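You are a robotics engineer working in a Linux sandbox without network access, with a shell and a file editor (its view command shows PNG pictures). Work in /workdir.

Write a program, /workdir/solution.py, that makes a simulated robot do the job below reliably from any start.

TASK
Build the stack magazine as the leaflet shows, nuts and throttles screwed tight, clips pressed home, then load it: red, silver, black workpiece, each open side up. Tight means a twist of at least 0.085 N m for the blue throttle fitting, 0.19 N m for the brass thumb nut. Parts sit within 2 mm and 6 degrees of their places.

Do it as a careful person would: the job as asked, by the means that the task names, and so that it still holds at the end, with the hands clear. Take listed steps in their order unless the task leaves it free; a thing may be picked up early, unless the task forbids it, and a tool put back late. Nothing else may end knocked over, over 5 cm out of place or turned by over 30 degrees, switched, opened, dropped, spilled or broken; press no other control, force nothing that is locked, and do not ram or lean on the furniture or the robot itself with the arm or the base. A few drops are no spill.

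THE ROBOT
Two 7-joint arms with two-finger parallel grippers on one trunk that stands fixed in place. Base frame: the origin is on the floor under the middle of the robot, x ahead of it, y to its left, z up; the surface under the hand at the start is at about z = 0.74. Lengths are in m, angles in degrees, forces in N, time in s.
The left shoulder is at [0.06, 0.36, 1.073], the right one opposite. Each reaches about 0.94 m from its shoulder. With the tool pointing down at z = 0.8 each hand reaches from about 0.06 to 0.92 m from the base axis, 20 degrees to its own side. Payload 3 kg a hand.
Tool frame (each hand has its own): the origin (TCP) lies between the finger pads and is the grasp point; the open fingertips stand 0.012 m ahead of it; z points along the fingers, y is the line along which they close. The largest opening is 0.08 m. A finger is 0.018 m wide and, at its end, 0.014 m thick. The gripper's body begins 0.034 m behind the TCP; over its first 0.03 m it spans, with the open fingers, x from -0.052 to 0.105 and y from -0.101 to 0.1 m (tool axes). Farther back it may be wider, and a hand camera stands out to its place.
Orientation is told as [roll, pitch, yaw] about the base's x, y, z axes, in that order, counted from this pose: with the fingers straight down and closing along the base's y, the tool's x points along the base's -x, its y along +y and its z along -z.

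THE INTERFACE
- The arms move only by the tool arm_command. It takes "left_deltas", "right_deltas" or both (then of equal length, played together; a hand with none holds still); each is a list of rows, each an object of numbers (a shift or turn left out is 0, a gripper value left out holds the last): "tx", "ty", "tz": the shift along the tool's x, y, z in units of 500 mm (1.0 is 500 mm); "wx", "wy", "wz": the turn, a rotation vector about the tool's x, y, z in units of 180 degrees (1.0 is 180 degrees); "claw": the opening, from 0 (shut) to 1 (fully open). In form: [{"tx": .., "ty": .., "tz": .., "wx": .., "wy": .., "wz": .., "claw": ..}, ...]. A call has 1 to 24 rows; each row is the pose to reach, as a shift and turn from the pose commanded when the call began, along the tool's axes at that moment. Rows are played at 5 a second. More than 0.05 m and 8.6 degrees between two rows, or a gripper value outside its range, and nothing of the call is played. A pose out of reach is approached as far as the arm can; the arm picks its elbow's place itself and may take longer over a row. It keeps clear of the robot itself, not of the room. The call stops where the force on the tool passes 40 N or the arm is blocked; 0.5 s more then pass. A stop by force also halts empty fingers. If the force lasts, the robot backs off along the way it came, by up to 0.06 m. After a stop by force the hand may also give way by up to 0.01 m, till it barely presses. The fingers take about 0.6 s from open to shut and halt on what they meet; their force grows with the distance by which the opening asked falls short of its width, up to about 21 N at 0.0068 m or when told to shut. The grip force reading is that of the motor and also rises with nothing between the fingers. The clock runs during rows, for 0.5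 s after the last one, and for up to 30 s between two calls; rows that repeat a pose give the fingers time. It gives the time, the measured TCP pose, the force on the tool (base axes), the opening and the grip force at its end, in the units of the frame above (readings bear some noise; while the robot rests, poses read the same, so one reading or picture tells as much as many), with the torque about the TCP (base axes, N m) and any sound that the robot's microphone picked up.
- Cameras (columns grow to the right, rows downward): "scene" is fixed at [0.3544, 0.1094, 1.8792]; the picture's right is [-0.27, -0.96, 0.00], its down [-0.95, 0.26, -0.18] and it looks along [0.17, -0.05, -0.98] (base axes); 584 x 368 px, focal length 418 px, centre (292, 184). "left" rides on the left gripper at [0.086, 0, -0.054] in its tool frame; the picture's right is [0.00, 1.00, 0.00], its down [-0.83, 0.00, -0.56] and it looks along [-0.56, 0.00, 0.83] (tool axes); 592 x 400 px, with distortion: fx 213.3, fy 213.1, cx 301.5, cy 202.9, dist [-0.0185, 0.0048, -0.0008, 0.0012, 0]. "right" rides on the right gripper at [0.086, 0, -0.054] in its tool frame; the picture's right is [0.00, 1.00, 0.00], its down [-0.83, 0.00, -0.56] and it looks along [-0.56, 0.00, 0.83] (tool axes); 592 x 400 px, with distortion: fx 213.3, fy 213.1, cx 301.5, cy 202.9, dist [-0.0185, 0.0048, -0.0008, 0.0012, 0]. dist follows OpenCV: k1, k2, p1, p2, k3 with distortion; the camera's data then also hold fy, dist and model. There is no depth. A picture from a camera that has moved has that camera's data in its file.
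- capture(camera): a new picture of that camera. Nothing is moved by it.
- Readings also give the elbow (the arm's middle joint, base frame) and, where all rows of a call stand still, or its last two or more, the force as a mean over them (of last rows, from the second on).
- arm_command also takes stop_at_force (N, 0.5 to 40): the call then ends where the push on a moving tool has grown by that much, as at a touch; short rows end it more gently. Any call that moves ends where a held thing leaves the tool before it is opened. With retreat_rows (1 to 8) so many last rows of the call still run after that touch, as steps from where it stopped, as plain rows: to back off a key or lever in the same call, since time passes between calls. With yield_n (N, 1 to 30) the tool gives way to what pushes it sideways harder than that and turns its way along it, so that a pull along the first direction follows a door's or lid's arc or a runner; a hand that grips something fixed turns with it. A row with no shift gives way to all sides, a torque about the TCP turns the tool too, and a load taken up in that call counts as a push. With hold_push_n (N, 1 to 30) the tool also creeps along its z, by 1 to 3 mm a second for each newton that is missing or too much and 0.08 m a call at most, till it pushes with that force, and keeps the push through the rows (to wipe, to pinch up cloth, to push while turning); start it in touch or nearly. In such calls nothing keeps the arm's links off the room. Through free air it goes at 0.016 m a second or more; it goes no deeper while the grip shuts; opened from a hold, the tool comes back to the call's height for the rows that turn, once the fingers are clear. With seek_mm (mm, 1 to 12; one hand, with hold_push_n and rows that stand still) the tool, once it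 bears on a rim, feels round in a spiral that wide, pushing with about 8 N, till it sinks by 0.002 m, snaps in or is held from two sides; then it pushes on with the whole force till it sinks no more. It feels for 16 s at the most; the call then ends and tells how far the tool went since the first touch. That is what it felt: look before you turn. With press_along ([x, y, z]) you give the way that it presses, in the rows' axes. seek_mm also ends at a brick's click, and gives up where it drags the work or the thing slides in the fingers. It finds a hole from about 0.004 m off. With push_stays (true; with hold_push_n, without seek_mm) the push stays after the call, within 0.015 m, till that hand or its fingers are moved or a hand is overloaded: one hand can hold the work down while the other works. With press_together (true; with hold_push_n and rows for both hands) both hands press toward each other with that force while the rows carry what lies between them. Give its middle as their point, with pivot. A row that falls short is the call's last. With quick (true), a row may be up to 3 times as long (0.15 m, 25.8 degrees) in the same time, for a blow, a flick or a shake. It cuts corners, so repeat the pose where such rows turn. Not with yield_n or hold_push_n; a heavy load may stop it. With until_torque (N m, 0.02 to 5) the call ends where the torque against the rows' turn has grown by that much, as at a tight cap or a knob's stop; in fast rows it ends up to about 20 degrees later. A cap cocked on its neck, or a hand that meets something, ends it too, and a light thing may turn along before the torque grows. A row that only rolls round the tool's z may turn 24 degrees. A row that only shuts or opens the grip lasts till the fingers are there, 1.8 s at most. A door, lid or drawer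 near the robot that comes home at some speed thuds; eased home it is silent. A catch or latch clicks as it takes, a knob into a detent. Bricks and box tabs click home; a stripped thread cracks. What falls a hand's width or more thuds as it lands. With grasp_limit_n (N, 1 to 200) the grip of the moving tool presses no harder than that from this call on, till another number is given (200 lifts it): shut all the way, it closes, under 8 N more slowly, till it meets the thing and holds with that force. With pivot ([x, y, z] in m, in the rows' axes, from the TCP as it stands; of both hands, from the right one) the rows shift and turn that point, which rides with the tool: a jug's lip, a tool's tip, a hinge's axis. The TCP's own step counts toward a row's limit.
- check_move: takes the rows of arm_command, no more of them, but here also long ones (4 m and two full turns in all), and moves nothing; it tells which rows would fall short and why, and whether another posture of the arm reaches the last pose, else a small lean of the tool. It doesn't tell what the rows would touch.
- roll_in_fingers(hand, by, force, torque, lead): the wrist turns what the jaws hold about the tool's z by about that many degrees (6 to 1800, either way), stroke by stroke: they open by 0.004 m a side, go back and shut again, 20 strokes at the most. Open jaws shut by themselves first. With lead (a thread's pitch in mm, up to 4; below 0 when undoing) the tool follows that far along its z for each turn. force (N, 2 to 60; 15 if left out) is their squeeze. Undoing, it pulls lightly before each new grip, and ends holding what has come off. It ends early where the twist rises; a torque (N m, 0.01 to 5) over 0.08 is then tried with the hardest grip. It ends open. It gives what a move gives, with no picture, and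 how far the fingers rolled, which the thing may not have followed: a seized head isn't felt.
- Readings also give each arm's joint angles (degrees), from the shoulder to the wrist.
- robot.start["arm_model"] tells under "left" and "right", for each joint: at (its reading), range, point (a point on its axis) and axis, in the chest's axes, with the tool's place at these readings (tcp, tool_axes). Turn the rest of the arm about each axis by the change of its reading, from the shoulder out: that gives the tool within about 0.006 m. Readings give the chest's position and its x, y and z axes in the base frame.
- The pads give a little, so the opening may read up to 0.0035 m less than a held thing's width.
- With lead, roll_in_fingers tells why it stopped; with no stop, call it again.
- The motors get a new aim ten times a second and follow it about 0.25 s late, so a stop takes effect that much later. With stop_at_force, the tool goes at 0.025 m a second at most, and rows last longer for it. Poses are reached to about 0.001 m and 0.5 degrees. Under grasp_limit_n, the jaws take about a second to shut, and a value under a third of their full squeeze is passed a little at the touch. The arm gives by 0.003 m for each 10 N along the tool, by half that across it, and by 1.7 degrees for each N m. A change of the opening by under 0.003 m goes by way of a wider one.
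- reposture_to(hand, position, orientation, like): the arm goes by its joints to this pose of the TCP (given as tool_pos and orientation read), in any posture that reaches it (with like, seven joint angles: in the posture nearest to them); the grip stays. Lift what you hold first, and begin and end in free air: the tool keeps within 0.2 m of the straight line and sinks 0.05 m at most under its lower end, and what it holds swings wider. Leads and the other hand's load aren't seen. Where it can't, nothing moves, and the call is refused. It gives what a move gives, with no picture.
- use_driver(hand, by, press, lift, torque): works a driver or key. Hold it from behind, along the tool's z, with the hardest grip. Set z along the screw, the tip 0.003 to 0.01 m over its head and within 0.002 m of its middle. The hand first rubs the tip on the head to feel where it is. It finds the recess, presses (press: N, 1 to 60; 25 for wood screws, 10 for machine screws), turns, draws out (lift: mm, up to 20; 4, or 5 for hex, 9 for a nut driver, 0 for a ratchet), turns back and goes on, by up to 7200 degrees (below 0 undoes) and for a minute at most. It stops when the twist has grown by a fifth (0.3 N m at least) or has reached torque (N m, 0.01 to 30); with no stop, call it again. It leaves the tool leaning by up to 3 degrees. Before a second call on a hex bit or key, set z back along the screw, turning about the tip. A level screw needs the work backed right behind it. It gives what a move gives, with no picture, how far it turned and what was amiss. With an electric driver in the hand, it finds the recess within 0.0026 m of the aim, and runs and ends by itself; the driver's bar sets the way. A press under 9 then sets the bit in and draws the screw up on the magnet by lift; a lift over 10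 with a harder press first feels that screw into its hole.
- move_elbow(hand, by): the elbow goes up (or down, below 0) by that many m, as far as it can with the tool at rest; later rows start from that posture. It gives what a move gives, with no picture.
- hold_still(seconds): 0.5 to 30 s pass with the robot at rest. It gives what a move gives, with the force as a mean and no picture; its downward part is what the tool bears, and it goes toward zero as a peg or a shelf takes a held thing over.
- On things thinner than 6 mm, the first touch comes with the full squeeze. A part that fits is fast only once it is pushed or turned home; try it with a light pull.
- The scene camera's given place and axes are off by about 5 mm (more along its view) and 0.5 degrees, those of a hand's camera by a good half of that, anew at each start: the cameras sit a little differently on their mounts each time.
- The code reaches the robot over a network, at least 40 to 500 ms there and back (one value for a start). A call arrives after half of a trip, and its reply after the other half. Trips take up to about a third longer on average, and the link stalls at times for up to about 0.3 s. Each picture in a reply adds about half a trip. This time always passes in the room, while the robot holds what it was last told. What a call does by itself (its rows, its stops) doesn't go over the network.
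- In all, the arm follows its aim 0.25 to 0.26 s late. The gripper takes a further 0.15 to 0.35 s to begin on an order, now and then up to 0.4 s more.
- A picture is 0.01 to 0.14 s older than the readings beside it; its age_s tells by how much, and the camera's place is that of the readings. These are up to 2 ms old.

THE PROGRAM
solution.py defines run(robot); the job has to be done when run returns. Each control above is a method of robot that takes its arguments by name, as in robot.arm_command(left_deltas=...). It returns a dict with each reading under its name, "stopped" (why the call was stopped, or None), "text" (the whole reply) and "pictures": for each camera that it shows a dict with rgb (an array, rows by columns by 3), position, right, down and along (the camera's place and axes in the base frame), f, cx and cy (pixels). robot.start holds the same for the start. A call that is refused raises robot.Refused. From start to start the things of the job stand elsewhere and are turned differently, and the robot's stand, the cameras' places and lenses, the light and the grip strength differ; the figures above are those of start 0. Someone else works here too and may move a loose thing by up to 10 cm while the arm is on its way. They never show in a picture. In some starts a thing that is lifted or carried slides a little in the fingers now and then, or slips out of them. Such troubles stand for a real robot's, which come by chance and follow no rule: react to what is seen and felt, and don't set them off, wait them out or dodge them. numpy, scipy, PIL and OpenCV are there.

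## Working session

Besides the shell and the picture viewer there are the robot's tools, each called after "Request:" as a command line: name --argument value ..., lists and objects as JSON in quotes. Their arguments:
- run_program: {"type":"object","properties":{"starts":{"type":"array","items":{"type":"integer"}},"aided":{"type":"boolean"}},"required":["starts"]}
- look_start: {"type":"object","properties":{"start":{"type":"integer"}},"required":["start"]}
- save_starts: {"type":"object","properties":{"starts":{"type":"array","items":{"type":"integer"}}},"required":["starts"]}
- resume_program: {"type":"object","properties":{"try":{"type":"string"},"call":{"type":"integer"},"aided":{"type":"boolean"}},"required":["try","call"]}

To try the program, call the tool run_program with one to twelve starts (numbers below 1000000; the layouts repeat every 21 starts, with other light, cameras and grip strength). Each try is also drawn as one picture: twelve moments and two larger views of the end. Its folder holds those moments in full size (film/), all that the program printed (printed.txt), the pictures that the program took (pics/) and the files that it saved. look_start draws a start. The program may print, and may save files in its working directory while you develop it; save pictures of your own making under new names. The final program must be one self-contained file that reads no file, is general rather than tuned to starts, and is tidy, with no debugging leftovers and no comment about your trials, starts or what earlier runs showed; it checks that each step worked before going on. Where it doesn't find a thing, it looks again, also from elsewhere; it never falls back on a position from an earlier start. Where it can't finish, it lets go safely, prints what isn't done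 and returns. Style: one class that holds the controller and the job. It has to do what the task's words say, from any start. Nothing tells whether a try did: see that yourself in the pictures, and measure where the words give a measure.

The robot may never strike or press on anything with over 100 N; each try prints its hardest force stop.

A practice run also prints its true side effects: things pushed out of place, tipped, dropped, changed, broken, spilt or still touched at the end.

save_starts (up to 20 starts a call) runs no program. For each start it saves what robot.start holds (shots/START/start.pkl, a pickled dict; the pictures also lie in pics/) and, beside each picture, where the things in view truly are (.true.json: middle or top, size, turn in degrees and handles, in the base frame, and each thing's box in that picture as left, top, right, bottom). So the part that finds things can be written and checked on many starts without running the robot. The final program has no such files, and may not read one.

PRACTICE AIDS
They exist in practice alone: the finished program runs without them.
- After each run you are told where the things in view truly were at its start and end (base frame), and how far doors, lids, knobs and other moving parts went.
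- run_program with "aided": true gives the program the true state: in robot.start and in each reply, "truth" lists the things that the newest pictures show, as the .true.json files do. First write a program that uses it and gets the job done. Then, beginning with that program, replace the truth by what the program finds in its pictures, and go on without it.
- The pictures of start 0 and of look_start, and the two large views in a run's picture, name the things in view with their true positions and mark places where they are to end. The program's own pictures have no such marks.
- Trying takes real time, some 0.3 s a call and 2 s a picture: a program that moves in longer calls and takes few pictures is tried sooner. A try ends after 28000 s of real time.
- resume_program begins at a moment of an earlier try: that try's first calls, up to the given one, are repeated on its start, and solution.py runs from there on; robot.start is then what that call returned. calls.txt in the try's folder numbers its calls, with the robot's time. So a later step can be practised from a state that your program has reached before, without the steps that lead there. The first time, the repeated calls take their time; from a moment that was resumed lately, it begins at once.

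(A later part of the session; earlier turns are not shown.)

```bash
cd /workdir; for d in runs/042_*; do echo "## $d"; grep '===\|!\|TRUE put' $d/job.txt | cut -c1-170; done
```

```text
## runs/042_start147
[32] === TEST pin t=57
[43] === DROPPED (43, [0.462, 0.265, 0.747], -176.0, 90)
[49]   !located pin [463.7 248.8 746.9] 96 tilt 90 ['[463.2 248.7 746.8] 94 tilt 89 m0.79 s0.58 c0.90', '[455.8 273.2 772.1] 140 tilt 168 m0.66 s0.30 c0.56', '[465.2 297.
[63]   TRUE put (60, [0.48, 0.241, 0.758], -136.0, 3) -> (63, [0.48, 0.24, 0.756], -136.0, 0)
[70] === OK pin (70, [0.479, 0.24, 0.781], -136.0, 0) 53s
[70] === TEST pin t=164
[78]   TRUE put (75, [0.48, 0.24, 0.756], -136.0, 0) -> (78, [0.48, 0.239, 0.756], -136.0, 0)
[88] === DROPPED (88, [0.512, 0.237, 0.747], -101.0, 90)
[94]   !located pin [528.  233.7 746.9] 169 tilt 90 ['[527.9 233.6 749. ] 169 tilt 94 m0.89 s0.64 c0.86', '[479.5 241.5 744.9] -7 tilt 84 m0.56 s0.50 c0.57', '[501.1 239.
[96]   !unseen pin s0.17 c0.80 #1 d [  1.1 -33.8  55.9  44.4  -2.1  -0.7]
[96]   !not picked gap 79.8
[99]   !reposture left
[105]   !located pin [478.2 274.9 746.9] 112 tilt 90 ['[477.8 274.8 748.4] 111 tilt 93 m0.94 s0.58 c0.87', '[465.6 295.6 771.2] -121 tilt 170 m0.70 s0.36 c0.56', '[462.5 
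[119]   TRUE put (116, [0.48, 0.239, 0.758], 58.0, 2) -> (119, [0.48, 0.238, 0.756], 57.0, 0)
[126] === OK pin (126, [0.479, 0.237, 0.781], 57.0, 0) 81s
[126] === TEST throttle t=273
[134]   TRUE put (131, [0.48, 0.239, 0.756], 57.0, 0) -> (134, [0.48, 0.239, 0.756], 57.0, 0)
[144] === DROPPED (144, [0.623, 0.239, 0.749], 79.0, 90)
[150]   !located throttle [606.6 242.4 748. ] -12 tilt 90 ['[605.9 242.3 750.4] -11 tilt 97 m0.66 s0.48 c0.62', '[530.4  59.6 795.8] 81 tilt 141 m0.57 s0.31 c0.69', '[617
[158] === OK throttle (158, [0.624, 0.238, 0.775], 79.0, 90) 28s
[158] === TEST reed t=332
[166]   TRUE put (163, [0.479, 0.321, 0.749], -179.0, 91) -> (166, [0.487, 0.32, 0.749], 179.0, 90)
[176] === DROPPED (176, [0.503, -0.057, 0.746], 31.0, 90)
[184]   !located reed [512.5 -52.3 745.6] -154 tilt 90 ['[512.4 -52.3 745.9] -154 tilt 90 m0.86 s0.71 c0.78', '[495.9 -62.1 762.8] -85 tilt 173 m0.85 s0.45 c0.74', '[ 597
[188]   !reach ['far as the arm can: row 5 (row 5: joint 6 at its end (1 is at the shoulder); short by 0.006 m and 0.0 degrees)']
[189]   !reach ['far as the arm can: row 2 (row 2: joint 6 at its end (1 is at the shoulder); short by 0.003 m and 0.0 degrees)']
[191]   !not picked gap 35.1
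[193]   !neighbours gone ['nut']
[193]   !not picked gap 79.5
[200]   !located nut [605.4   9.9 740. ] 0 ['[605.4   9.9 740. ] 0 m1.08 s0.76 c0.82', '[605.    8.5 768.3] -62 tilt 174 m0.98 s0.40 c0.82', '[ 497.8 -156.4  748.6] 0 til
[204]   !reposture right
[218]   TRUE put (215, [0.48, -0.08, 0.746], 177.0, 89) -> (218, [0.48, -0.08, 0.746], 0.0, 90)
[233]   TRUE put (230, [0.48, -0.081, 0.752], -30.0, 0) -> (233, [0.48, -0.081, 0.751], -30.0, 0)
[242] === OK reed (242, [0.481, -0.081, 0.776], -30.0, 0) 140s
[242] === TEST nut t=504
[250]   TRUE put (247, [0.48, -0.079, 0.752], -150.0, 2) -> (250, [0.48, -0.08, 0.751], -150.0, 0)
[262] === DROPPED None
[269]   !located nut [ 472.1 -143.3  761. ] 0 tilt 180 ['[ 471.  -143.   762.5] 172 tilt 175 m0.87 s0.41 c0.74', '[ 470.8 -143.   740. ] -0 m0.89 s0.37 c0.70', '[ 459.3 -
[277]   !not picked gap 35.0
[280]   !reposture right
[288]   !not picked gap 35.0
[296]   !not picked gap 35.4
[310]   TRUE put None -> None
[320]   !reach [' as the arm can: row 1 (row 1: joint 2, 7 at its end (1 is at the shoulder); short by 0.006 m and 1.0 degrees)']
[323]   !reach ["ed as far as the arm can: row 1 (row 1: the arm would meet the robot's body; short by 0.008 m and 0.0 degrees)"]
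[323]   TRUE put None -> None
[324]   !reach ["ed as far as the arm can: row 1 (row 1: the arm would meet the robot's body; short by 0.017 m and 0.0 degrees)"]
[325]   !unseen nut s0.28 c0.09 #1 d [  0.5 -53.4  12.   77.    0.1   0.1]
[325]   !not picked gap 79.5
[326]   !reach ["ed as far as the arm can: row 1 (row 1: the arm would meet the robot's body; short by 0.015 m and 0.0 degrees)"]
[327]   !reach ["ed as far as the arm can: row 1 (row 1: the arm would meet the robot's body; short by 0.014 m and 0.0 degrees)"]
[328]   !reach ["ed as far as the arm can: row 1 (row 1: the arm would meet the robot's body; short by 0.016 m and 0.0 degrees)"]
[329]   !reposture right
[335]   !located nut [604.4  11.2 774.1] 152 tilt 166 ['[604.4  11.2 774.1] 152 tilt 166 m0.64 s0.32 c0.64', '[489.6 -64.2 774.8] -83 tilt 145 m0.84 s0.19 c0.53', '[599.3
[339] !!!CRASH Traceback (most recent call last):
    part=A.persist(A.fetch,st); job('=== OK',name,true(name,A.tool(part.hand)),f'{DEV.t-t0:.0f}s')
## runs/042_start149
[32] === TEST pin t=52
[42] === DROPPED (42, [0.627, -0.001, 0.747], 61.0, 90)
[50]   !located pin [641.5  -8.8 746.9] 152 tilt 90 ['[641.4  -8.6 747. ] 152 tilt 89 m0.80 s0.70 c0.93', '[616.1   5.4 771.3] 104 tilt 169 m0.65 s0.36 c0.62', '[617.5   
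[50]   !plan draw pin [641.5  -8.8 746.9] 152 tilt 90 r lean 0 push 3.5 cost 45 -> [641.5  43.2 746.9] 152 tilt 90
[60]   !plan draw pin [634.5  -6.1 746.9] 158 tilt 90 l lean 0 push 3.5 cost 43 -> [634.5  45.9 746.9] 158 tilt 90
[64]   !neighbours gone ['reed']
[72]   !located reed [ 719.5 -330.   782.5] -54 tilt 132 ['[ 719.5 -330.   782.5] -54 tilt 132 m0.51 s0.31 c0.80', '[ 741.5 -335.7  772.1] 179 tilt 85 m0.42 s0.29 c0.75',
[72]   !plan draw pin [634.9  -6.6 746.9] 157 tilt 90 l lean 0 push 3.5 cost 43 -> [634.9  45.4 746.9] 157 tilt 90
[96]   TRUE put (93, [0.76, 0.2, 0.757], 151.0, 0) -> (96, [0.76, 0.2, 0.756], 151.0, 0)
[103] === OK pin (103, [0.761, 0.2, 0.781], 151.0, 0) 221s
[103] === TEST red workpiece t=319
[111]   TRUE put (108, [0.76, 0.199, 0.756], 151.0, 0) -> (111, [0.76, 0.2, 0.756], 151.0, 0)
[122] === DROPPED (122, [0.478, -0.137, 0.76], 14.0, 90)
[128]   !located red workpiece [ 474.9 -125.1  759.6] -76 tilt 90 ['[ 474.7 -125.   760. ] -75 tilt 90 m0.83 s0.83 c1.00', '[ 480.3 -136.8  765. ] 90 tilt 180 m1.01 s0.12
[142]   TRUE put (139, [0.48, -0.139, 0.754], -46.0, 4) -> (142, [0.48, -0.14, 0.752], -45.0, 0)
[149] === OK red workpiece (149, [0.481, -0.141, 0.777], -45.0, 0) 55s
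[149] === TEST reed t=410
[157]   TRUE put (154, [0.481, -0.14, 0.753], -45.0, 0) -> (157, [0.48, -0.14, 0.752], -45.0, 0)
[169] === DROPPED (169, [0.559, -0.169, 0.772], -90.0, 0)
[196]   !located reed [ 729.6 -341.4  770.2] 138 tilt 36 ['[ 729.6 -341.4  770.2] 138 tilt 36 m0.46 s0.39 c0.75', '[701.9  66.8 765.4] 89 tilt 92 m0.43 s0.36 c0.79', '[ 7
[199]   !unseen reed s0.26 c0.87 #1 d [ 2.  -7.   4.3 -2.2  3.3  6.1]
[199]   !not picked gap 80.3
[224]   !located reed [702.5  67.9 764.3] 92 tilt 91 ['[702.5  67.9 764.3] 92 tilt 91 m0.45 s0.34 c0.83', '[ 752.  -346.   770.7] 167 tilt 67 m0.44 s0.31 c0.81', '[695.5 
[227]   !not picked gap 79.7
[235]   !not picked gap 34.2
[237]   !not picked gap 79.9
[237]   !plan draw reed [690.5  63.  768.3] 84 tilt 92 l lean 0 push 3.5 cost 41 -> [645.5  37.  768.3] 84 tilt 92
[241]   !not picked gap 79.9
[249]   !stop stopped in row 3 (right hand): the held thing left the tool; the commanded pose is now the measured one 
[249] !! call the reed slipped in the fingers
[255]   !located reed [704.4  -4.5 761.1] -79 tilt 89 ['[704.4  -4.5 761.1] -79 tilt 89 m0.49 s0.37 c0.78', '[702.7  83.3 762.8] -90 tilt 87 m0.50 s0.28 c0.85', '[ 559.2 
[255]   !plan draw reed [704.4  -4.5 761.1] -79 tilt 89 r lean 0 push 3.5 cost 50 -> [678.4 -49.6 761.1] -79 tilt 89
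[257]   !plan draw reed [702.2  -7.5 766.1] -84 tilt 109 l lean 10 push 0 cost 41 -> [657.1 -33.5 766.1] -84 tilt 109
[259] !!!CRASH Traceback (most recent call last):
    part=A.persist(A.fetch,st); job('=== OK',name,true(name,A.tool(part.hand)),f'{DEV.t-t0:.0f}s')
## runs/042_start150
[32] === TEST pin t=59
[43] === DROPPED (43, [0.659, 0.038, 0.747], 4.0, 90)
[49]   !located pin [658.5  54.  746.9] -88 tilt 90 ['[658.2  53.9 746.9] -87 tilt 88 m0.94 s0.59 c0.93', '[654.6  30.6 773.6] 133 tilt 169 m0.69 s0.30 c0.57', '[663.8   
[64]   TRUE put (61, [0.76, 0.261, 0.747], -120.0, 90) -> (64, [0.759, 0.26, 0.747], -120.0, 90)
[78]   TRUE put (75, [0.74, 0.26, 0.756], -175.0, 8) -> (78, [0.76, 0.324, 0.747], 162.0, 90)
[80]   !unseen pin s0.00 c0.00 #1 d [33.3 54.5 -0.  -0.   0.   0. ]
[80]   !not picked gap 79.9
[86]   !located pin [765.5 338.8 746.9] -109 tilt 90 ['[765.4 338.5 747.5] -109 tilt 89 m0.91 s0.66 c0.92', '[754.3 315.8 771.8] 163 tilt 173 m0.66 s0.39 c0.58', '[751.9 
[101]   TRUE put (98, [0.739, 0.258, 0.756], 5.0, 4) -> (101, [0.76, 0.322, 0.747], -18.0, 90)
[103]   !unseen pin s0.00 c0.00 #1 d [32.5 56.6  0.  -0.   0.  -0. ]
[103]   !not picked gap 80.0
[109]   !located pin [765.4 337.  746.9] -109 tilt 90 ['[765.4 336.8 746.7] -110 tilt 88 m0.89 s0.66 c0.91', '[753.7 314.4 771.9] -143 tilt 172 m0.67 s0.38 c0.59', '[746.
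[124]   TRUE put (121, [0.74, 0.26, 0.756], -175.0, 5) -> (124, [0.747, 0.326, 0.747], 174.0, 90)
[126]   !unseen pin s0.00 c0.00  d [ 0.2  0.  -0.  -0.   0.   0. ]
[126]   !not picked gap 79.5
[132]   !located pin [749.1 342.1 746.9] -97 tilt 90 ['[747.5 342.1 748. ] -94 tilt 91 m0.79 s0.59 c0.91', '[741.  317.1 771.6] -130 tilt 169 m0.64 s0.34 c0.58', '[747.3 
[147]   TRUE put (144, [0.74, 0.259, 0.757], -3.0, 3) -> (147, [0.76, 0.323, 0.747], -17.0, 90)
[149]   !unseen pin s0.00 c0.00  d [ 0.1  0.2 -0.  -0.   0.   0. ]
[149]   !not picked gap 80.1
[155]   !located pin [765.2 337.7 746.9] -109 tilt 90 ['[765.1 337.4 747. ] -109 tilt 88 m0.90 s0.65 c0.92', '[754.2 314.7 772.2] 162 tilt 173 m0.67 s0.39 c0.58', '[751.3
[170]   TRUE put (167, [0.739, 0.258, 0.759], 179.0, 2) -> (170, [0.74, 0.258, 0.756], 179.0, 0)
[177] === OK pin (177, [0.739, 0.259, 0.78], 178.0, 0) 278s
[177] === TEST throttle t=393
[185]   TRUE put (182, [0.74, 0.261, 0.756], 178.0, 0) -> (185, [0.74, 0.261, 0.756], 178.0, 0)
[195] === DROPPED (195, [0.688, 0.08, 0.757], -83.0, 0)
[202]   !located throttle [679.7   2.3 748. ] -147 tilt 90 ['[679.4   2.4 748.2] -147 tilt 88 m0.79 s0.64 c0.76', '[ 591.1 -122.9  809.2] 120 tilt 177 m0.63 s0.34 c0.77',
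[217]   TRUE put (214, [0.688, 0.08, 0.757], -83.0, 0) -> (217, [0.688, 0.08, 0.757], -83.0, 0)
[224] === OK throttle (224, [0.688, 0.08, 0.757], -83.0, 0) 66s
[224] === TEST nut t=490
[232]   TRUE put (229, [0.688, 0.08, 0.757], -83.0, 0) -> (232, [0.688, 0.08, 0.757], -83.0, 0)
[242] === DROPPED (201, [0.526, -0.038, 0.751], 41.0, 0)
[248]   !located nut [ 605.5 -331.3  761. ] 0 tilt 180 ['[ 605.2 -331.4  761.3] -163 tilt 179 m0.93 s0.69 c0.78', '[ 605.  -331.6  740. ] 0 m0.91 s0.43 c0.72', '[ 604.7 -
[262]   TRUE put (201, [0.526, -0.038, 0.751], 41.0, 0) -> (201, [0.526, -0.038, 0.751], 41.0, 0)
[279]   TRUE put (201, [0.526, -0.038, 0.751], 41.0, 0) -> (201, [0.526, -0.038, 0.751], 41.0, 0)
[281]   !not picked gap 80.2
[286]   !unseen nut s0.18 c0.42  d [-0.5  0.2 -3.5  0.9  5.1  0. ]
[286]   !not picked gap 79.7
[293]   !located nut [ 513.3 -181.7  740. ] 0 ['[ 513.3 -181.7  740. ] 0 m0.92 s0.38 c0.69', '[ 512.2 -182.2  763.2] -146 tilt 172 m0.92 s0.31 c0.72', '[ 511.7 -169.9  75
[295]   !unseen nut s0.34 c0.69  d [ 0.7 -0.8 -0.   0.   0.   0. ]
[295]   !not picked gap 79.7
[301]   !located nut [ 513.2 -184.1  761. ] 180 tilt 180 ['[ 512.4 -183.2  763.6] 140 tilt 178 m0.88 s0.33 c0.68', '[ 523.  -189.4  756.2] 147 tilt 97 m0.77 s0.34 c0.72',
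[305]   !not picked gap 80.2
[320]   TRUE put (201, [0.526, -0.038, 0.751], 41.0, 0) -> (201, [0.526, -0.038, 0.751], 41.0, 0)
[322]   !not picked gap 80.4
[324] !!!CRASH Traceback (most recent call last):
    part=A.persist(A.fetch,st); job('=== OK',name,true(name,A.tool(part.hand)),f'{DEV.t-t0:.0f}s')
## runs/042_start152
[32] === TEST pin t=57
[41] !! call the pin slipped in the fingers
[43] === DROPPED (43, [0.579, 0.101, 0.747], 22.0, 90)
[49]   !located pin [573.7 116.2 746.9] -69 tilt 90 ['[573.1 116.2 747.6] -68 tilt 92 m0.81 s0.67 c0.92', '[591.3  70.7 745.6] 112 tilt 86 m0.53 s0.54 c0.59', '[579.4  92
[66]   TRUE put (63, [0.499, -0.139, 0.758], 153.0, 2) -> (66, [0.499, -0.139, 0.756], 152.0, 0)
[76] === OK pin (76, [0.499, -0.138, 0.781], 152.0, 0) 76s
[76] === TEST reed t=188
[84]   TRUE put (81, [0.5, -0.14, 0.756], 152.0, 0) -> (84, [0.5, -0.14, 0.756], 152.0, 0)
[94] === DROPPED (94, [0.47, -0.098, 0.751], 112.0, 180)
[102]   !located reed [469.5 -98.2 762.9] 0 tilt 180 ['[469.2 -97.8 763.3] -53 tilt 179 m0.95 s0.73 c0.77', '[ 478.  -113.3  745.5] 115 tilt 88 m0.76 s0.38 c0.62', '[467.
[106]   !unseen reed s0.11 c0.31 #1 d [ -23.9   45.6    0.5    5.7   10.3 -147.5]
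[106]   !not picked gap 79.9
[114]   !located reed [ 538.  -110.   762.9] 0 tilt 180 ['[ 537.6 -109.8  763.1] 6 tilt 178 m0.93 s0.68 c0.73', '[ 527.4 -113.6  752.4] 108 tilt 92 m0.70 s0.50 c0.65', '[
[130]   TRUE put (127, [0.54, 0.22, 0.752], 120.0, 179) -> (130, [0.54, 0.22, 0.751], 120.0, 180)
[144]   TRUE put (141, [0.48, 0.341, 0.755], 134.0, 90) -> (144, [0.483, 0.338, 0.746], 58.0, 90)
[158]   TRUE put (155, [0.501, 0.22, 0.746], 92.0, 90) -> (158, [0.5, 0.22, 0.746], 150.0, 90)
[166]   !reach ['s the arm can: row 23 (row 23: joint 2, 7 at its end (1 is at the shoulder); short by 0.002 m and 5.0 degrees)']
[167]   !reach [' as the arm can: row 1 (row 1: joint 2, 7 at its end (1 is at the shoulder); short by 0.002 m and 4.0 degrees)']
[169]   !reach [' as the arm can: row 1 (row 1: joint 2, 7 at its end (1 is at the shoulder); short by 0.004 m and 2.0 degrees)']
[172]   TRUE put (169, [0.479, 0.217, 0.784], -174.0, 10) -> (172, [0.44, 0.229, 0.746], -160.0, 90)
[175]   !unseen reed s0.25 c0.46 #1 d [-46.3   9.6  -0.   -0.   -0.   40.4]
[175]   !not picked gap 80.0
[180]   !reposture left
[184]   !located reed [448.4 236.9 745.6] -139 tilt 90 ['[448.2 236.9 745.8] -141 tilt 89 m0.66 s0.67 c0.65', '[436.3 224.9 762.5] 43 tilt 177 m0.73 s0.41 c0.62', '[443.1
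[200]   TRUE put (197, [0.479, 0.22, 0.752], 150.0, 4) -> (200, [0.479, 0.22, 0.751], 150.0, 0)
[209] === OK reed (209, [0.478, 0.221, 0.777], 150.0, 0) 252s
[209] === TEST throttle t=469
[217]   TRUE put (214, [0.48, 0.219, 0.752], 120.0, 2) -> (217, [0.48, 0.219, 0.751], 120.0, 0)
[227] === DROPPED (227, [0.645, 0.285, 0.749], 49.0, 90)
[233]   !located throttle [632.1 297.8 751. ] -43 tilt 95 ['[632.1 297.8 751. ] -43 tilt 95 m0.52 s0.58 c0.66', '[527.5 458.2 775. ] -85 tilt 174 m0.62 s0.14 c0.76', '[60
[233]   !plan draw throttle [632.1 297.8 751. ] -43 tilt 95 l lean 10 push 0 cost 34 -> [632.1 245.8 751. ] -43 tilt 95
[241]   !unseen throttle s0.23 c0.67 #1 d [  0.1  40.7 -26.9  54.8  -0.4   4.3]
[247]   !located throttle [639.2 296.3 748. ] -85 tilt 90 ['[640.2 296.3 748. ] -87 tilt 90 m0.64 s0.57 c0.72', '[525.  366.7 797.1] 48 tilt 168 m0.59 s0.23 c0.73', '[525
[261]   TRUE put (258, [0.598, 0.12, 0.749], 0.0, 90) -> (261, [0.598, 0.121, 0.749], 0.0, 90)
[265]   !reposture right
[272] === OK throttle (272, [0.597, 0.12, 0.773], -1.0, 90) 122s
[272] === TEST sensor t=622
[280]   TRUE put (277, [0.601, 0.118, 0.749], -1.0, 90) -> (280, [0.601, 0.118, 0.749], -1.0, 90)
[296]   TRUE put (283, [0.795, 0.128, 0.752], 106.0, 0) -> (283, [0.795, 0.128, 0.752], 106.0, 0)
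[309] === DROPPED (283, [0.795, 0.128, 0.752], 106.0, 0)
< truncated lines 183-342 >
...0.07 c0.66', '[ 382.  -149.7  740. 
[78]   TRUE put (75, [0.721, -0.14, 0.747], -176.0, 89) -> (78, [0.721, -0.14, 0.747], -180.0, 90)
[95]   TRUE put (92, [0.739, -0.179, 0.756], -45.0, 3) -> (95, [0.764, -0.206, 0.756], 130.0, 180)
[97]   !unseen pin s0.19 c0.48 #1 d [ 28.4 -20.9  -0.   -0.    0.   -0. ]
[97]   !not picked gap 79.9
[103]   !located pin [ 763.7 -206.5  771.5] -90 tilt 180 ['[ 761.2 -205.   773.5] 116 tilt 173 m0.64 s0.61 c0.62', '[ 780.2 -221.7  747. ] 137 tilt 85 m0.49 s0.32 c0.46',
[110]   !not picked gap 24.5
[124]   TRUE put (121, [0.719, -0.144, 0.757], 130.0, 174) -> (124, [0.718, -0.146, 0.756], 130.0, 180)
[139]   TRUE put (136, [0.74, -0.14, 0.757], -90.0, 90) -> (139, [0.732, -0.143, 0.747], -93.0, 90)
[154]   TRUE put (151, [0.72, -0.142, 0.747], 179.0, 90) -> (154, [0.72, -0.142, 0.747], 180.0, 90)
[168]   TRUE put (165, [0.74, -0.18, 0.756], -46.0, 2) -> (168, [0.739, -0.18, 0.756], -46.0, 0)
[175] === OK pin (175, [0.739, -0.181, 0.782], -46.0, 0) 285s
[175] === TEST reed t=389
[183]   TRUE put (180, [0.72, -0.141, 0.756], -46.0, 1) -> (183, [0.72, -0.141, 0.756], -46.0, 0)
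[195] === DROPPED (195, [0.311, 0.049, 0.751], -174.0, 180)
[201]   !located reed [311.8  48.8 762.9] 90 tilt 180 ['[311.8  49.  762.1] 86 tilt 178 m0.82 s0.41 c0.89', '[310.7  59.7 751.2] 4 tilt 89 m0.84 s0.40 c0.80', '[312.2  52
[201]   !plan draw reed [311.8  48.8 762.9] 90 tilt 180 r lean 10 push 0 cost 41 -> [285.8  93.8 762.9] 90 tilt 180
[225]   TRUE put (222, [0.44, 0.16, 0.752], -89.0, 179) -> (225, [0.439, 0.159, 0.751], -89.0, 180)
[241]   TRUE put (238, [0.461, 0.241, 0.755], -82.0, 91) -> (241, [0.458, 0.237, 0.746], -125.0, 90)
[258]   TRUE put (255, [0.44, 0.198, 0.746], 90.0, 89) -> (258, [0.44, 0.198, 0.746], -89.0, 90)
[263]   !reposture left
[277]   TRUE put (274, [0.46, 0.301, 0.752], 90.0, 0) -> (277, [0.46, 0.301, 0.751], 90.0, 0)
[284] === OK reed (284, [0.461, 0.302, 0.777], 91.0, 0) 209s
[284] === TEST sensor t=636
[292]   TRUE put (289, [0.459, 0.26, 0.752], 150.0, 1) -> (292, [0.458, 0.259, 0.751], 151.0, 0)
[302] === DROPPED (302, [0.392, 0.344, 0.752], -19.0, 0)
[309]   !reposture left
[311]   !located sensor [393.3 344.3 740. ] -19 ['[393.3 344.3 740. ] -19 m0.80 s0.66 c0.78', '[393.1 344.2 764.1] -116 tilt 178 m0.58 s0.59 c0.72', '[389.5 332.7 751.6] 
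[318] === OK sensor (318, [0.392, 0.345, 0.776], -19.0, 0) 44s
[318] === TEST throttle t=712
[324] !!!CRASH Traceback (most recent call last):
    p=self.load; a=true(p.name,self.tool(p.hand)); old(self); job('  TRUE put',a,'->',true(p.name,p.frame))
## runs/042_start160
[32] === TEST pin t=59
[43] === DROPPED (43, [0.507, 0.238, 0.747], -130.0, 90)
[49]   !located pin [520.4 227.1 746.9] 140 tilt 90 ['[520.3 227.1 746.9] 140 tilt 90 m0.88 s0.66 c0.89', '[500.4 244.1 772.4] 60 tilt 177 m0.67 s0.47 c0.64', '[481.6 257
[63]   TRUE put (60, [0.479, 0.2, 0.747], 179.0, 90) -> (63, [0.471, 0.2, 0.747], 179.0, 90)
[77]   TRUE put (74, [0.48, 0.18, 0.756], 77.0, 1) -> (77, [0.48, 0.18, 0.756], 77.0, 0)
[84] === OK pin (84, [0.48, 0.181, 0.781], 77.0, 0) 89s
[84] === TEST throttle t=204
[92]   TRUE put (89, [0.5, -0.2, 0.756], 62.0, 0) -> (92, [0.5, -0.2, 0.756], 62.0, 0)
[102] === DROPPED (102, [0.633, 0.225, 0.009], -59.0, 90)
[108]   !reposture left
[131]   !located throttle [ 842.9 -540.9  776.1] 106 tilt 155 ['[ 842.9 -540.9  776.1] 106 tilt 155 m0.59 s0.32 c0.64', '[527.6   0.5 799.9] 177 tilt 156 m0.53 s0.27 c0.5
[131] !! next_move no hand can get at the throttle
[157]   !located throttle [ 704.1 -569.6  774.3] 29 tilt 172 ['[ 704.1 -569.6  774.3] 29 tilt 172 m0.60 s0.15 c0.84', '[ 522.9 -299.7  796.1] -109 tilt 176 m0.35 s0.31 c0
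[157] !! next_move no hand can get at the throttle
[161]   !reposture right
[186]   !located throttle [ 520.5 -301.2  797. ] 165 tilt 174 ['[ 520.5 -301.2  797. ] 165 tilt 174 m0.36 s0.28 c0.66', '[ 667.9 -741.5  775.1] 90 tilt 174 m0.60 s0.17 c0
[190]   !unseen throttle s0.14 c0.41 #1 d [ 40.8  23.1   4.4 -24.5  -0.4 178.1]
[190]   !not picked gap 79.8
[216]   !located throttle [668.5 212.  784.2] 115 tilt 178 ['[668.5 212.  784.2] 115 tilt 178 m0.38 s0.16 c0.66', '[ 521.2 -306.2  798.4] -152 tilt 173 m0.28 s0.27 c0.65'
[220]   !reposture left
[222]   !unseen throttle s0.15 c0.61  d [ 1.1 -2.9 -0.7 -3.7 -3.2  0.1]
[222]   !not picked gap 79.4
[247]   !located throttle [ 843.9 -539.8  775. ] 118 tilt 167 ['[ 843.9 -539.8  775. ] 118 tilt 167 m0.60 s0.18 c0.58', '[525.6 400.8 796.7] -178 tilt 175 m0.66 s0.11 c0.
[247] !! next_move no hand can get at the throttle
[273]   !located throttle [ 705.  -569.9  774. ] 26 tilt 173 ['[ 705.  -569.9  774. ] 26 tilt 173 m0.59 s0.15 c0.84', '[ 843.3 -543.6  774.5] 98 tilt 170 m0.60 s0.14 c0.5
[273] !! next_move no hand can get at the throttle
[277]   !reposture right
[302]   !located throttle [ 769.5 -770.3  773.5] 152 tilt 171 ['[ 769.5 -770.3  773.5] 152 tilt 171 m0.53 s0.37 c0.56', '[ 669.1 -674.7  775.8] -39 tilt 175 m0.54 s0.30 c
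[302] !! next_move no hand can get at the throttle
[304] !!!CRASH Traceback (most recent call last):
    part=A.persist(A.fetch,st); job('=== OK',name,true(name,A.tool(part.hand)),f'{DEV.t-t0:.0f}s')
## runs/042_start162
[32] === TEST pin t=54
[44] === DROPPED (44, [0.614, -0.104, 0.747], 107.0, 90)
[52]   !located pin [629.3 -99.6 746.9] -163 tilt 90 ['[629.1 -99.7 748.1] -163 tilt 90 m0.86 s0.60 c0.86', '[ 602.5 -108.3  772.7] -112 tilt 175 m0.68 s0.31 c0.56', '[ 5
[66]   TRUE put (63, [0.64, -0.14, 0.747], -177.0, 89) -> (66, [0.647, -0.14, 0.747], -179.0, 90)
[74]   !reach ['r as the arm can: row 21 (row 21: joint 5 at its end (1 is at the shoulder); short by 0.004 m and 4.0 degrees)']
[78]   !reposture right
[80]   !reach ['far as the arm can: row 7 (row 7: joint 5 at its end (1 is at the shoulder); short by 0.004 m and 2.0 degrees)']
[84]   !reposture right
[86]   !reach ['far as the arm can: row 7 (row 7: joint 5 at its end (1 is at the shoulder); short by 0.004 m and 2.0 degrees)']
[86] !! travel the right arm was held up on its way
[88]   !reach ['far as the arm can: row 2 (row 2: joint 5 at its end (1 is at the shoulder); short by 0.003 m and 2.0 degrees)']
[92]   !reposture right
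[94]   !reach ['far as the arm can: row 7 (row 7: joint 5 at its end (1 is at the shoulder); short by 0.005 m and 2.0 degrees)']
[98] !REFUSED reposture_to it found no way there; nothing moved
[102] !REFUSED reposture_to it found no way there; nothing moved
[106] !REFUSED reposture_to it found no way there; nothing moved
[110]   !reposture right
[111]   !stop stopped in row 24 (right hand): the held thing left the tool; the commanded pose is now the measured one 
[111] !! call the pin slipped in the fingers
[117]   !located pin [ 629.7 -174.4  771.5] 0 tilt 180 ['[ 629.2 -172.8  772.6] 35 tilt 175 m0.62 s0.62 c0.61', '[ 653.3 -165.8  749.3] -159 tilt 98 m0.46 s0.29 c0.44', '
[124]   !not picked gap 24.8
[138]   TRUE put (135, [0.621, -0.199, 0.752], -120.0, 90) -> (138, [0.62, -0.201, 0.747], -121.0, 90)
[140]   !neighbours gone ['reed']
[140]   !not picked gap 79.5
[165]   !located reed [736.2  42.7 781.4] -93 tilt 172 ['[736.2  42.7 781.4] -93 tilt 172 m0.43 s0.39 c0.69', '[ 512.5 -403.3  772.7] 87 tilt 86 m0.41 s0.31 c0.74', '[ 50
[168]   !not picked gap 79.9
[176]   !not picked gap 21.9
[178]   !not picked gap 80.0
[186]   !not picked gap 35.3
[194]   !not picked gap 35.1
[202]   !not picked gap 34.8
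[210]   !not picked gap 35.1
[218]   !not picked gap 35.1
[226]   !not picked gap 35.1
[226] !! fetch the pin could not be picked up
[226] === FAIL pin the pin could not be picked up (226, [0.62, -0.201, 0.747], -121.0, 90)
[226] === TEST reed t=519
[230]   !not picked gap 79.5
[232]   !not picked gap 79.5
[237]   !unseen reed s0.14 c0.59 #1 d [-44.   -0.6  18.7  -5.9  -6.5 -27.5]
[237]   !not picked gap 80.4
[264]   !located reed [ 516.7 -384.6  791.3] -100 tilt 179 ['[ 516.7 -384.6  791.3] -100 tilt 179 m0.45 s0.29 c0.82', '[750.2 146.2 764.7] -87 tilt 90 m0.50 s0.29 c0.76',
[268]   !reposture left
[278] === DROPPED (278, [0.491, -0.169, 0.746], -28.0, 90)
[286]   !located reed [ 500.9 -174.3  745.6] 151 tilt 90 ['[ 500.7 -174.5  746.3] 154 tilt 91 m0.72 s0.58 c0.59', '[ 483.9 -164.1  762.1] 134 tilt 171 m0.82 s0.32 c0.63',
[300]   TRUE put (297, [0.46, -0.241, 0.746], -180.0, 89) -> (300, [0.46, -0.241, 0.746], 1.0, 90)
[304]   !neighbours gone ['reed']
[304]   !not picked gap 80.1
[310] !!!CRASH Traceback (most recent call last):
    part=A.persist(A.fetch,st); job('=== OK',name,true(name,A.tool(part.hand)),f'{DEV.t-t0:.0f}s')
## runs/042_start164
[32] === TEST pin t=54
[44] === DROPPED (44, [0.556, -0.136, 0.747], 128.0, 90)
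[52]   !located pin [ 569.4 -126.3  746.9] -143 tilt 90 ['[ 569.2 -126.2  747.5] -143 tilt 90 m0.84 s0.64 c0.91', '[ 548.4 -141.4  773. ] 166 tilt 178 m0.67 s0.40 c0.64',
[69]   TRUE put (66, [0.561, 0.28, 0.756], -91.0, 3) -> (69, [0.609, 0.326, 0.747], -47.0, 90)
[71]   !unseen pin s0.25 c0.47 #1 d [46.9 29.5  0.  -0.  -0.   0. ]
[71]   !not picked gap 79.8
[77]   !located pin [621.2 337.2 746.9] -138 tilt 90 ['[621.1 337.1 746.5] -138 tilt 88 m0.81 s0.64 c0.87', '[600.4 320.1 771.4] -162 tilt 174 m0.67 s0.42 c0.61', '[598.2
[92]   TRUE put (89, [0.561, 0.281, 0.756], 72.0, 3) -> (92, [0.56, 0.281, 0.756], 72.0, 0)
[99] === OK pin (99, [0.56, 0.279, 0.782], 73.0, 1) 120s
[99] === TEST sensor t=230
[107]   TRUE put (104, [0.559, 0.279, 0.756], 73.0, 0) -> (107, [0.559, 0.28, 0.756], 73.0, 0)
[119] === DROPPED (119, [0.591, 0.138, 0.749], 78.0, 90)
[127]   !located sensor [580.4 132.7 747.7] -151 tilt 88 ['[580.4 132.7 747.7] -151 tilt 88 m0.69 s0.72 c0.83', '[601.7 144.5 748.4] 29 tilt 92 m0.69 s0.71 c0.78', '[601.
[131]   !not picked gap 80.1
[147]   TRUE put (144, [0.578, 0.161, 0.75], -60.0, 90) -> (147, [0.578, 0.161, 0.749], 105.0, 90)
[164]   TRUE put (161, [0.576, 0.16, 0.753], 0.0, 8) -> (164, [0.574, 0.16, 0.752], 0.0, 0)
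[167]   !not picked gap 80.1
[175] === OK sensor (175, [0.575, 0.16, 0.777], 0.0, 1) 132s
[175] === TEST reed t=401
[183]   TRUE put (180, [0.58, 0.161, 0.752], -90.0, 0) -> (183, [0.583, 0.161, 0.752], -89.0, 0)
[196] === DROPPED (196, [0.679, -0.069, 0.752], 164.0, 90)
[204]   !located reed [682.3 -57.8 751.9] -17 tilt 90 ['[682.1 -57.6 752.2] -16 tilt 91 m0.79 s0.63 c0.72', '[679.4 -68.4 740. ] -16 m0.87 s0.38 c0.62', '[679.3 -68.6 762
[220]   TRUE put (217, [0.52, 0.139, 0.752], 60.0, 90) -> (220, [0.52, 0.14, 0.752], 60.0, 90)
[237]   TRUE put (234, [0.521, 0.14, 0.752], -60.0, 0) -> (237, [0.521, 0.14, 0.751], -61.0, 0)
[238]   !reach ['s the arm can: row 12 (row 12: joint 6, 7 at its end (1 is at the shoulder); short by 0.002 m and 7.0 degrees)']
[239]   !reach [' as the arm can: row 2 (row 2: joint 6, 7 at its end (1 is at the shoulder); short by 0.017 m and 1.0 degrees)']
[240]   !reach ['r as the arm can: row 4 (row 4: joint 6, 7 at its end (1 is at the shoulder); short by 0.01 m and 3.0 degrees)']
[241]   !reposture left
[248] === OK reed (248, [0.521, 0.141, 0.777], -60.0, 0) 110s
[248] === TEST throttle t=553
[256]   TRUE put (253, [0.519, 0.12, 0.752], -60.0, 2) -> (256, [0.519, 0.12, 0.751], -61.0, 0)
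[267] === DROPPED (267, [0.528, -0.343, 0.009], 57.0, 90)
[294]   !located throttle [ 538.1 -206.1  798.6] 147 tilt 170 ['[ 538.1 -206.1  798.6] 147 tilt 170 m0.42 s0.28 c0.58', '[ 540.9 -206.2  798.2] -149 tilt 175 m0.35 s0.30 
[298]   !unseen throttle s0.18 c0.26  d [-0.4 -0.9  0.4 -1.5  0.8 -0. ]
[298]   !not picked gap 80.1
[324]   !located throttle [771.8 153.9 762.6] -115 tilt 98 ['[771.8 153.9 762.6] -115 tilt 98 m0.27 s0.23 c0.78', '[ 541.2 -208.4  798.4] 128 tilt 175 m0.26 s0.28 c0.59',
[324]   !plan draw throttle [771.8 153.9 762.6] -115 tilt 98 l lean 0 push 3.5 cost 47 -> [771.8 189.9 762.6] -115 tilt 98
[326] !!!CRASH Traceback (most recent call last):
    part=A.persist(A.fetch,st); job('=== OK',name,true(name,A.tool(part.hand)),f'{DEV.t-t0:.0f}s')
## runs/042_start166
[32] === TEST pin t=62
[43] === DROPPED (43, [0.593, 0.175, 0.747], -95.0, 90)
[49]   !located pin [577.3 175.7 746.9] -5 tilt 90 ['[577.2 175.6 746.6] -4 tilt 86 m0.98 s0.57 c0.91', '[598.3 172.8 770.6] -166 tilt 170 m0.67 s0.31 c0.60', '[626.1 175
[63]   TRUE put (60, [0.759, 0.32, 0.747], 0.0, 90) -> (63, [0.757, 0.321, 0.747], 0.0, 90)
[77]   TRUE put (74, [0.759, 0.32, 0.756], -55.0, 7) -> (77, [0.783, 0.382, 0.747], -21.0, 90)
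[79]   !unseen pin s0.04 c0.13 #1 d [47.  8.  0.  0.  0.  0.]
[79]   !not picked gap 80.0
[85]   !located pin [789.7 397.4 746.9] -112 tilt 90 ['[789.4 397.2 747.6] -112 tilt 89 m0.91 s0.65 c0.90', '[775.5 375.  771.7] 168 tilt 169 m0.66 s0.39 c0.61', '[768.5 
[100]   TRUE put (97, [0.759, 0.32, 0.757], 134.0, 3) -> (100, [0.766, 0.362, 0.756], -151.0, 180)
[102]   !unseen pin s0.15 c0.45 #1 d [43.4 16.  -0.   0.  -0.   0. ]
[102]   !not picked gap 80.1
[108]   !located pin [765.9 362.7 771.5] 90 tilt 180 ['[764.5 361.4 772.8] -92 tilt 175 m0.58 s0.57 c0.65', '[788.9 353.  748.1] 157 tilt 94 m0.47 s0.33 c0.47', '[763.8 3
[122]   TRUE put (119, [0.619, 0.221, 0.758], -150.0, 90) -> (122, [0.619, 0.221, 0.747], -150.0, 90)
[136]   TRUE put (133, [0.6, 0.219, 0.756], 121.0, 5) -> (136, [0.649, 0.268, 0.747], 135.0, 90)
[138]   !unseen pin s0.25 c0.49 #1 d [55.8 16.3  0.  -0.  -0.   0. ]
[138]   !not picked gap 79.7
[144]   !located pin [660.2 280.5 748.5] -134 tilt 92 ['[660.2 280.5 748.5] -134 tilt 92 m0.83 s0.71 c0.93', '[638.7 261.8 772.5] -167 tilt 171 m0.66 s0.42 c0.64', '[627.
[159]   TRUE put (156, [0.761, 0.32, 0.758], -34.0, 2) -> (159, [0.761, 0.32, 0.756], -34.0, 0)
[166] === OK pin (166, [0.761, 0.32, 0.782], -34.0, 0) 273s
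[166] === TEST nut t=391
[174]   TRUE put (171, [0.759, 0.32, 0.756], -34.0, 0) -> (174, [0.759, 0.32, 0.756], -34.0, 0)
[186] === DROPPED None
[192]   !located nut [504.1 -97.2 761. ] 0 tilt 180 ['[502.1 -98.2 760.8] -91 tilt 174 m0.93 s0.41 c0.74', '[501.  -97.4 740. ] 0 m0.93 s0.32 c0.72', '[501.6 -85.7 752.1]
[206]   TRUE put None -> None
[210]   !not picked gap 79.6
[224]   TRUE put None -> None
[228]   !reposture right
[235] === OK nut None 118s
[235] === TEST reed t=553
[243]   TRUE put None -> None
[255] === DROPPED (255, [0.553, -0.081, 0.746], 56.0, 90)
[260]   !reposture right
[266]   !located reed [548.5 -91.8 745.6] 65 tilt 90 ['[548.  -91.5 746.8] 63 tilt 91 m0.89 s0.64 c0.85', '[554.  -73.5 764. ] 157 tilt 172 m0.81 s0.41 c0.71', '[ 561.8 -
[266]   !plan draw reed [548.5 -91.8 745.6] 65 tilt 90 r lean 0 push 0 cost 35 -> [522.5 -46.8 745.6] 65 tilt 90
[274]   !plan draw reed [547.9 -88.6 745.6] 68 tilt 90 r lean 10 push 0 cost 35 -> [521.9 -43.5 745.6] 68 tilt 90
[276]   !neighbours gone ['reed']
[282]   !located reed [593.9  -3.7 761. ] -92 []
[282]   !plan draw reed [548.1 -88.3 745.6] 69 tilt 90 l lean 0 push 0 cost 36 -> [522.1 -43.2 745.6] 69 tilt 90
[284] !!!CRASH Traceback (most recent call last):
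    part=A.persist(A.fetch,st); job('=== OK',name,true(name,A.tool(part.hand)),f'{DEV.t-t0:.0f}s')
```

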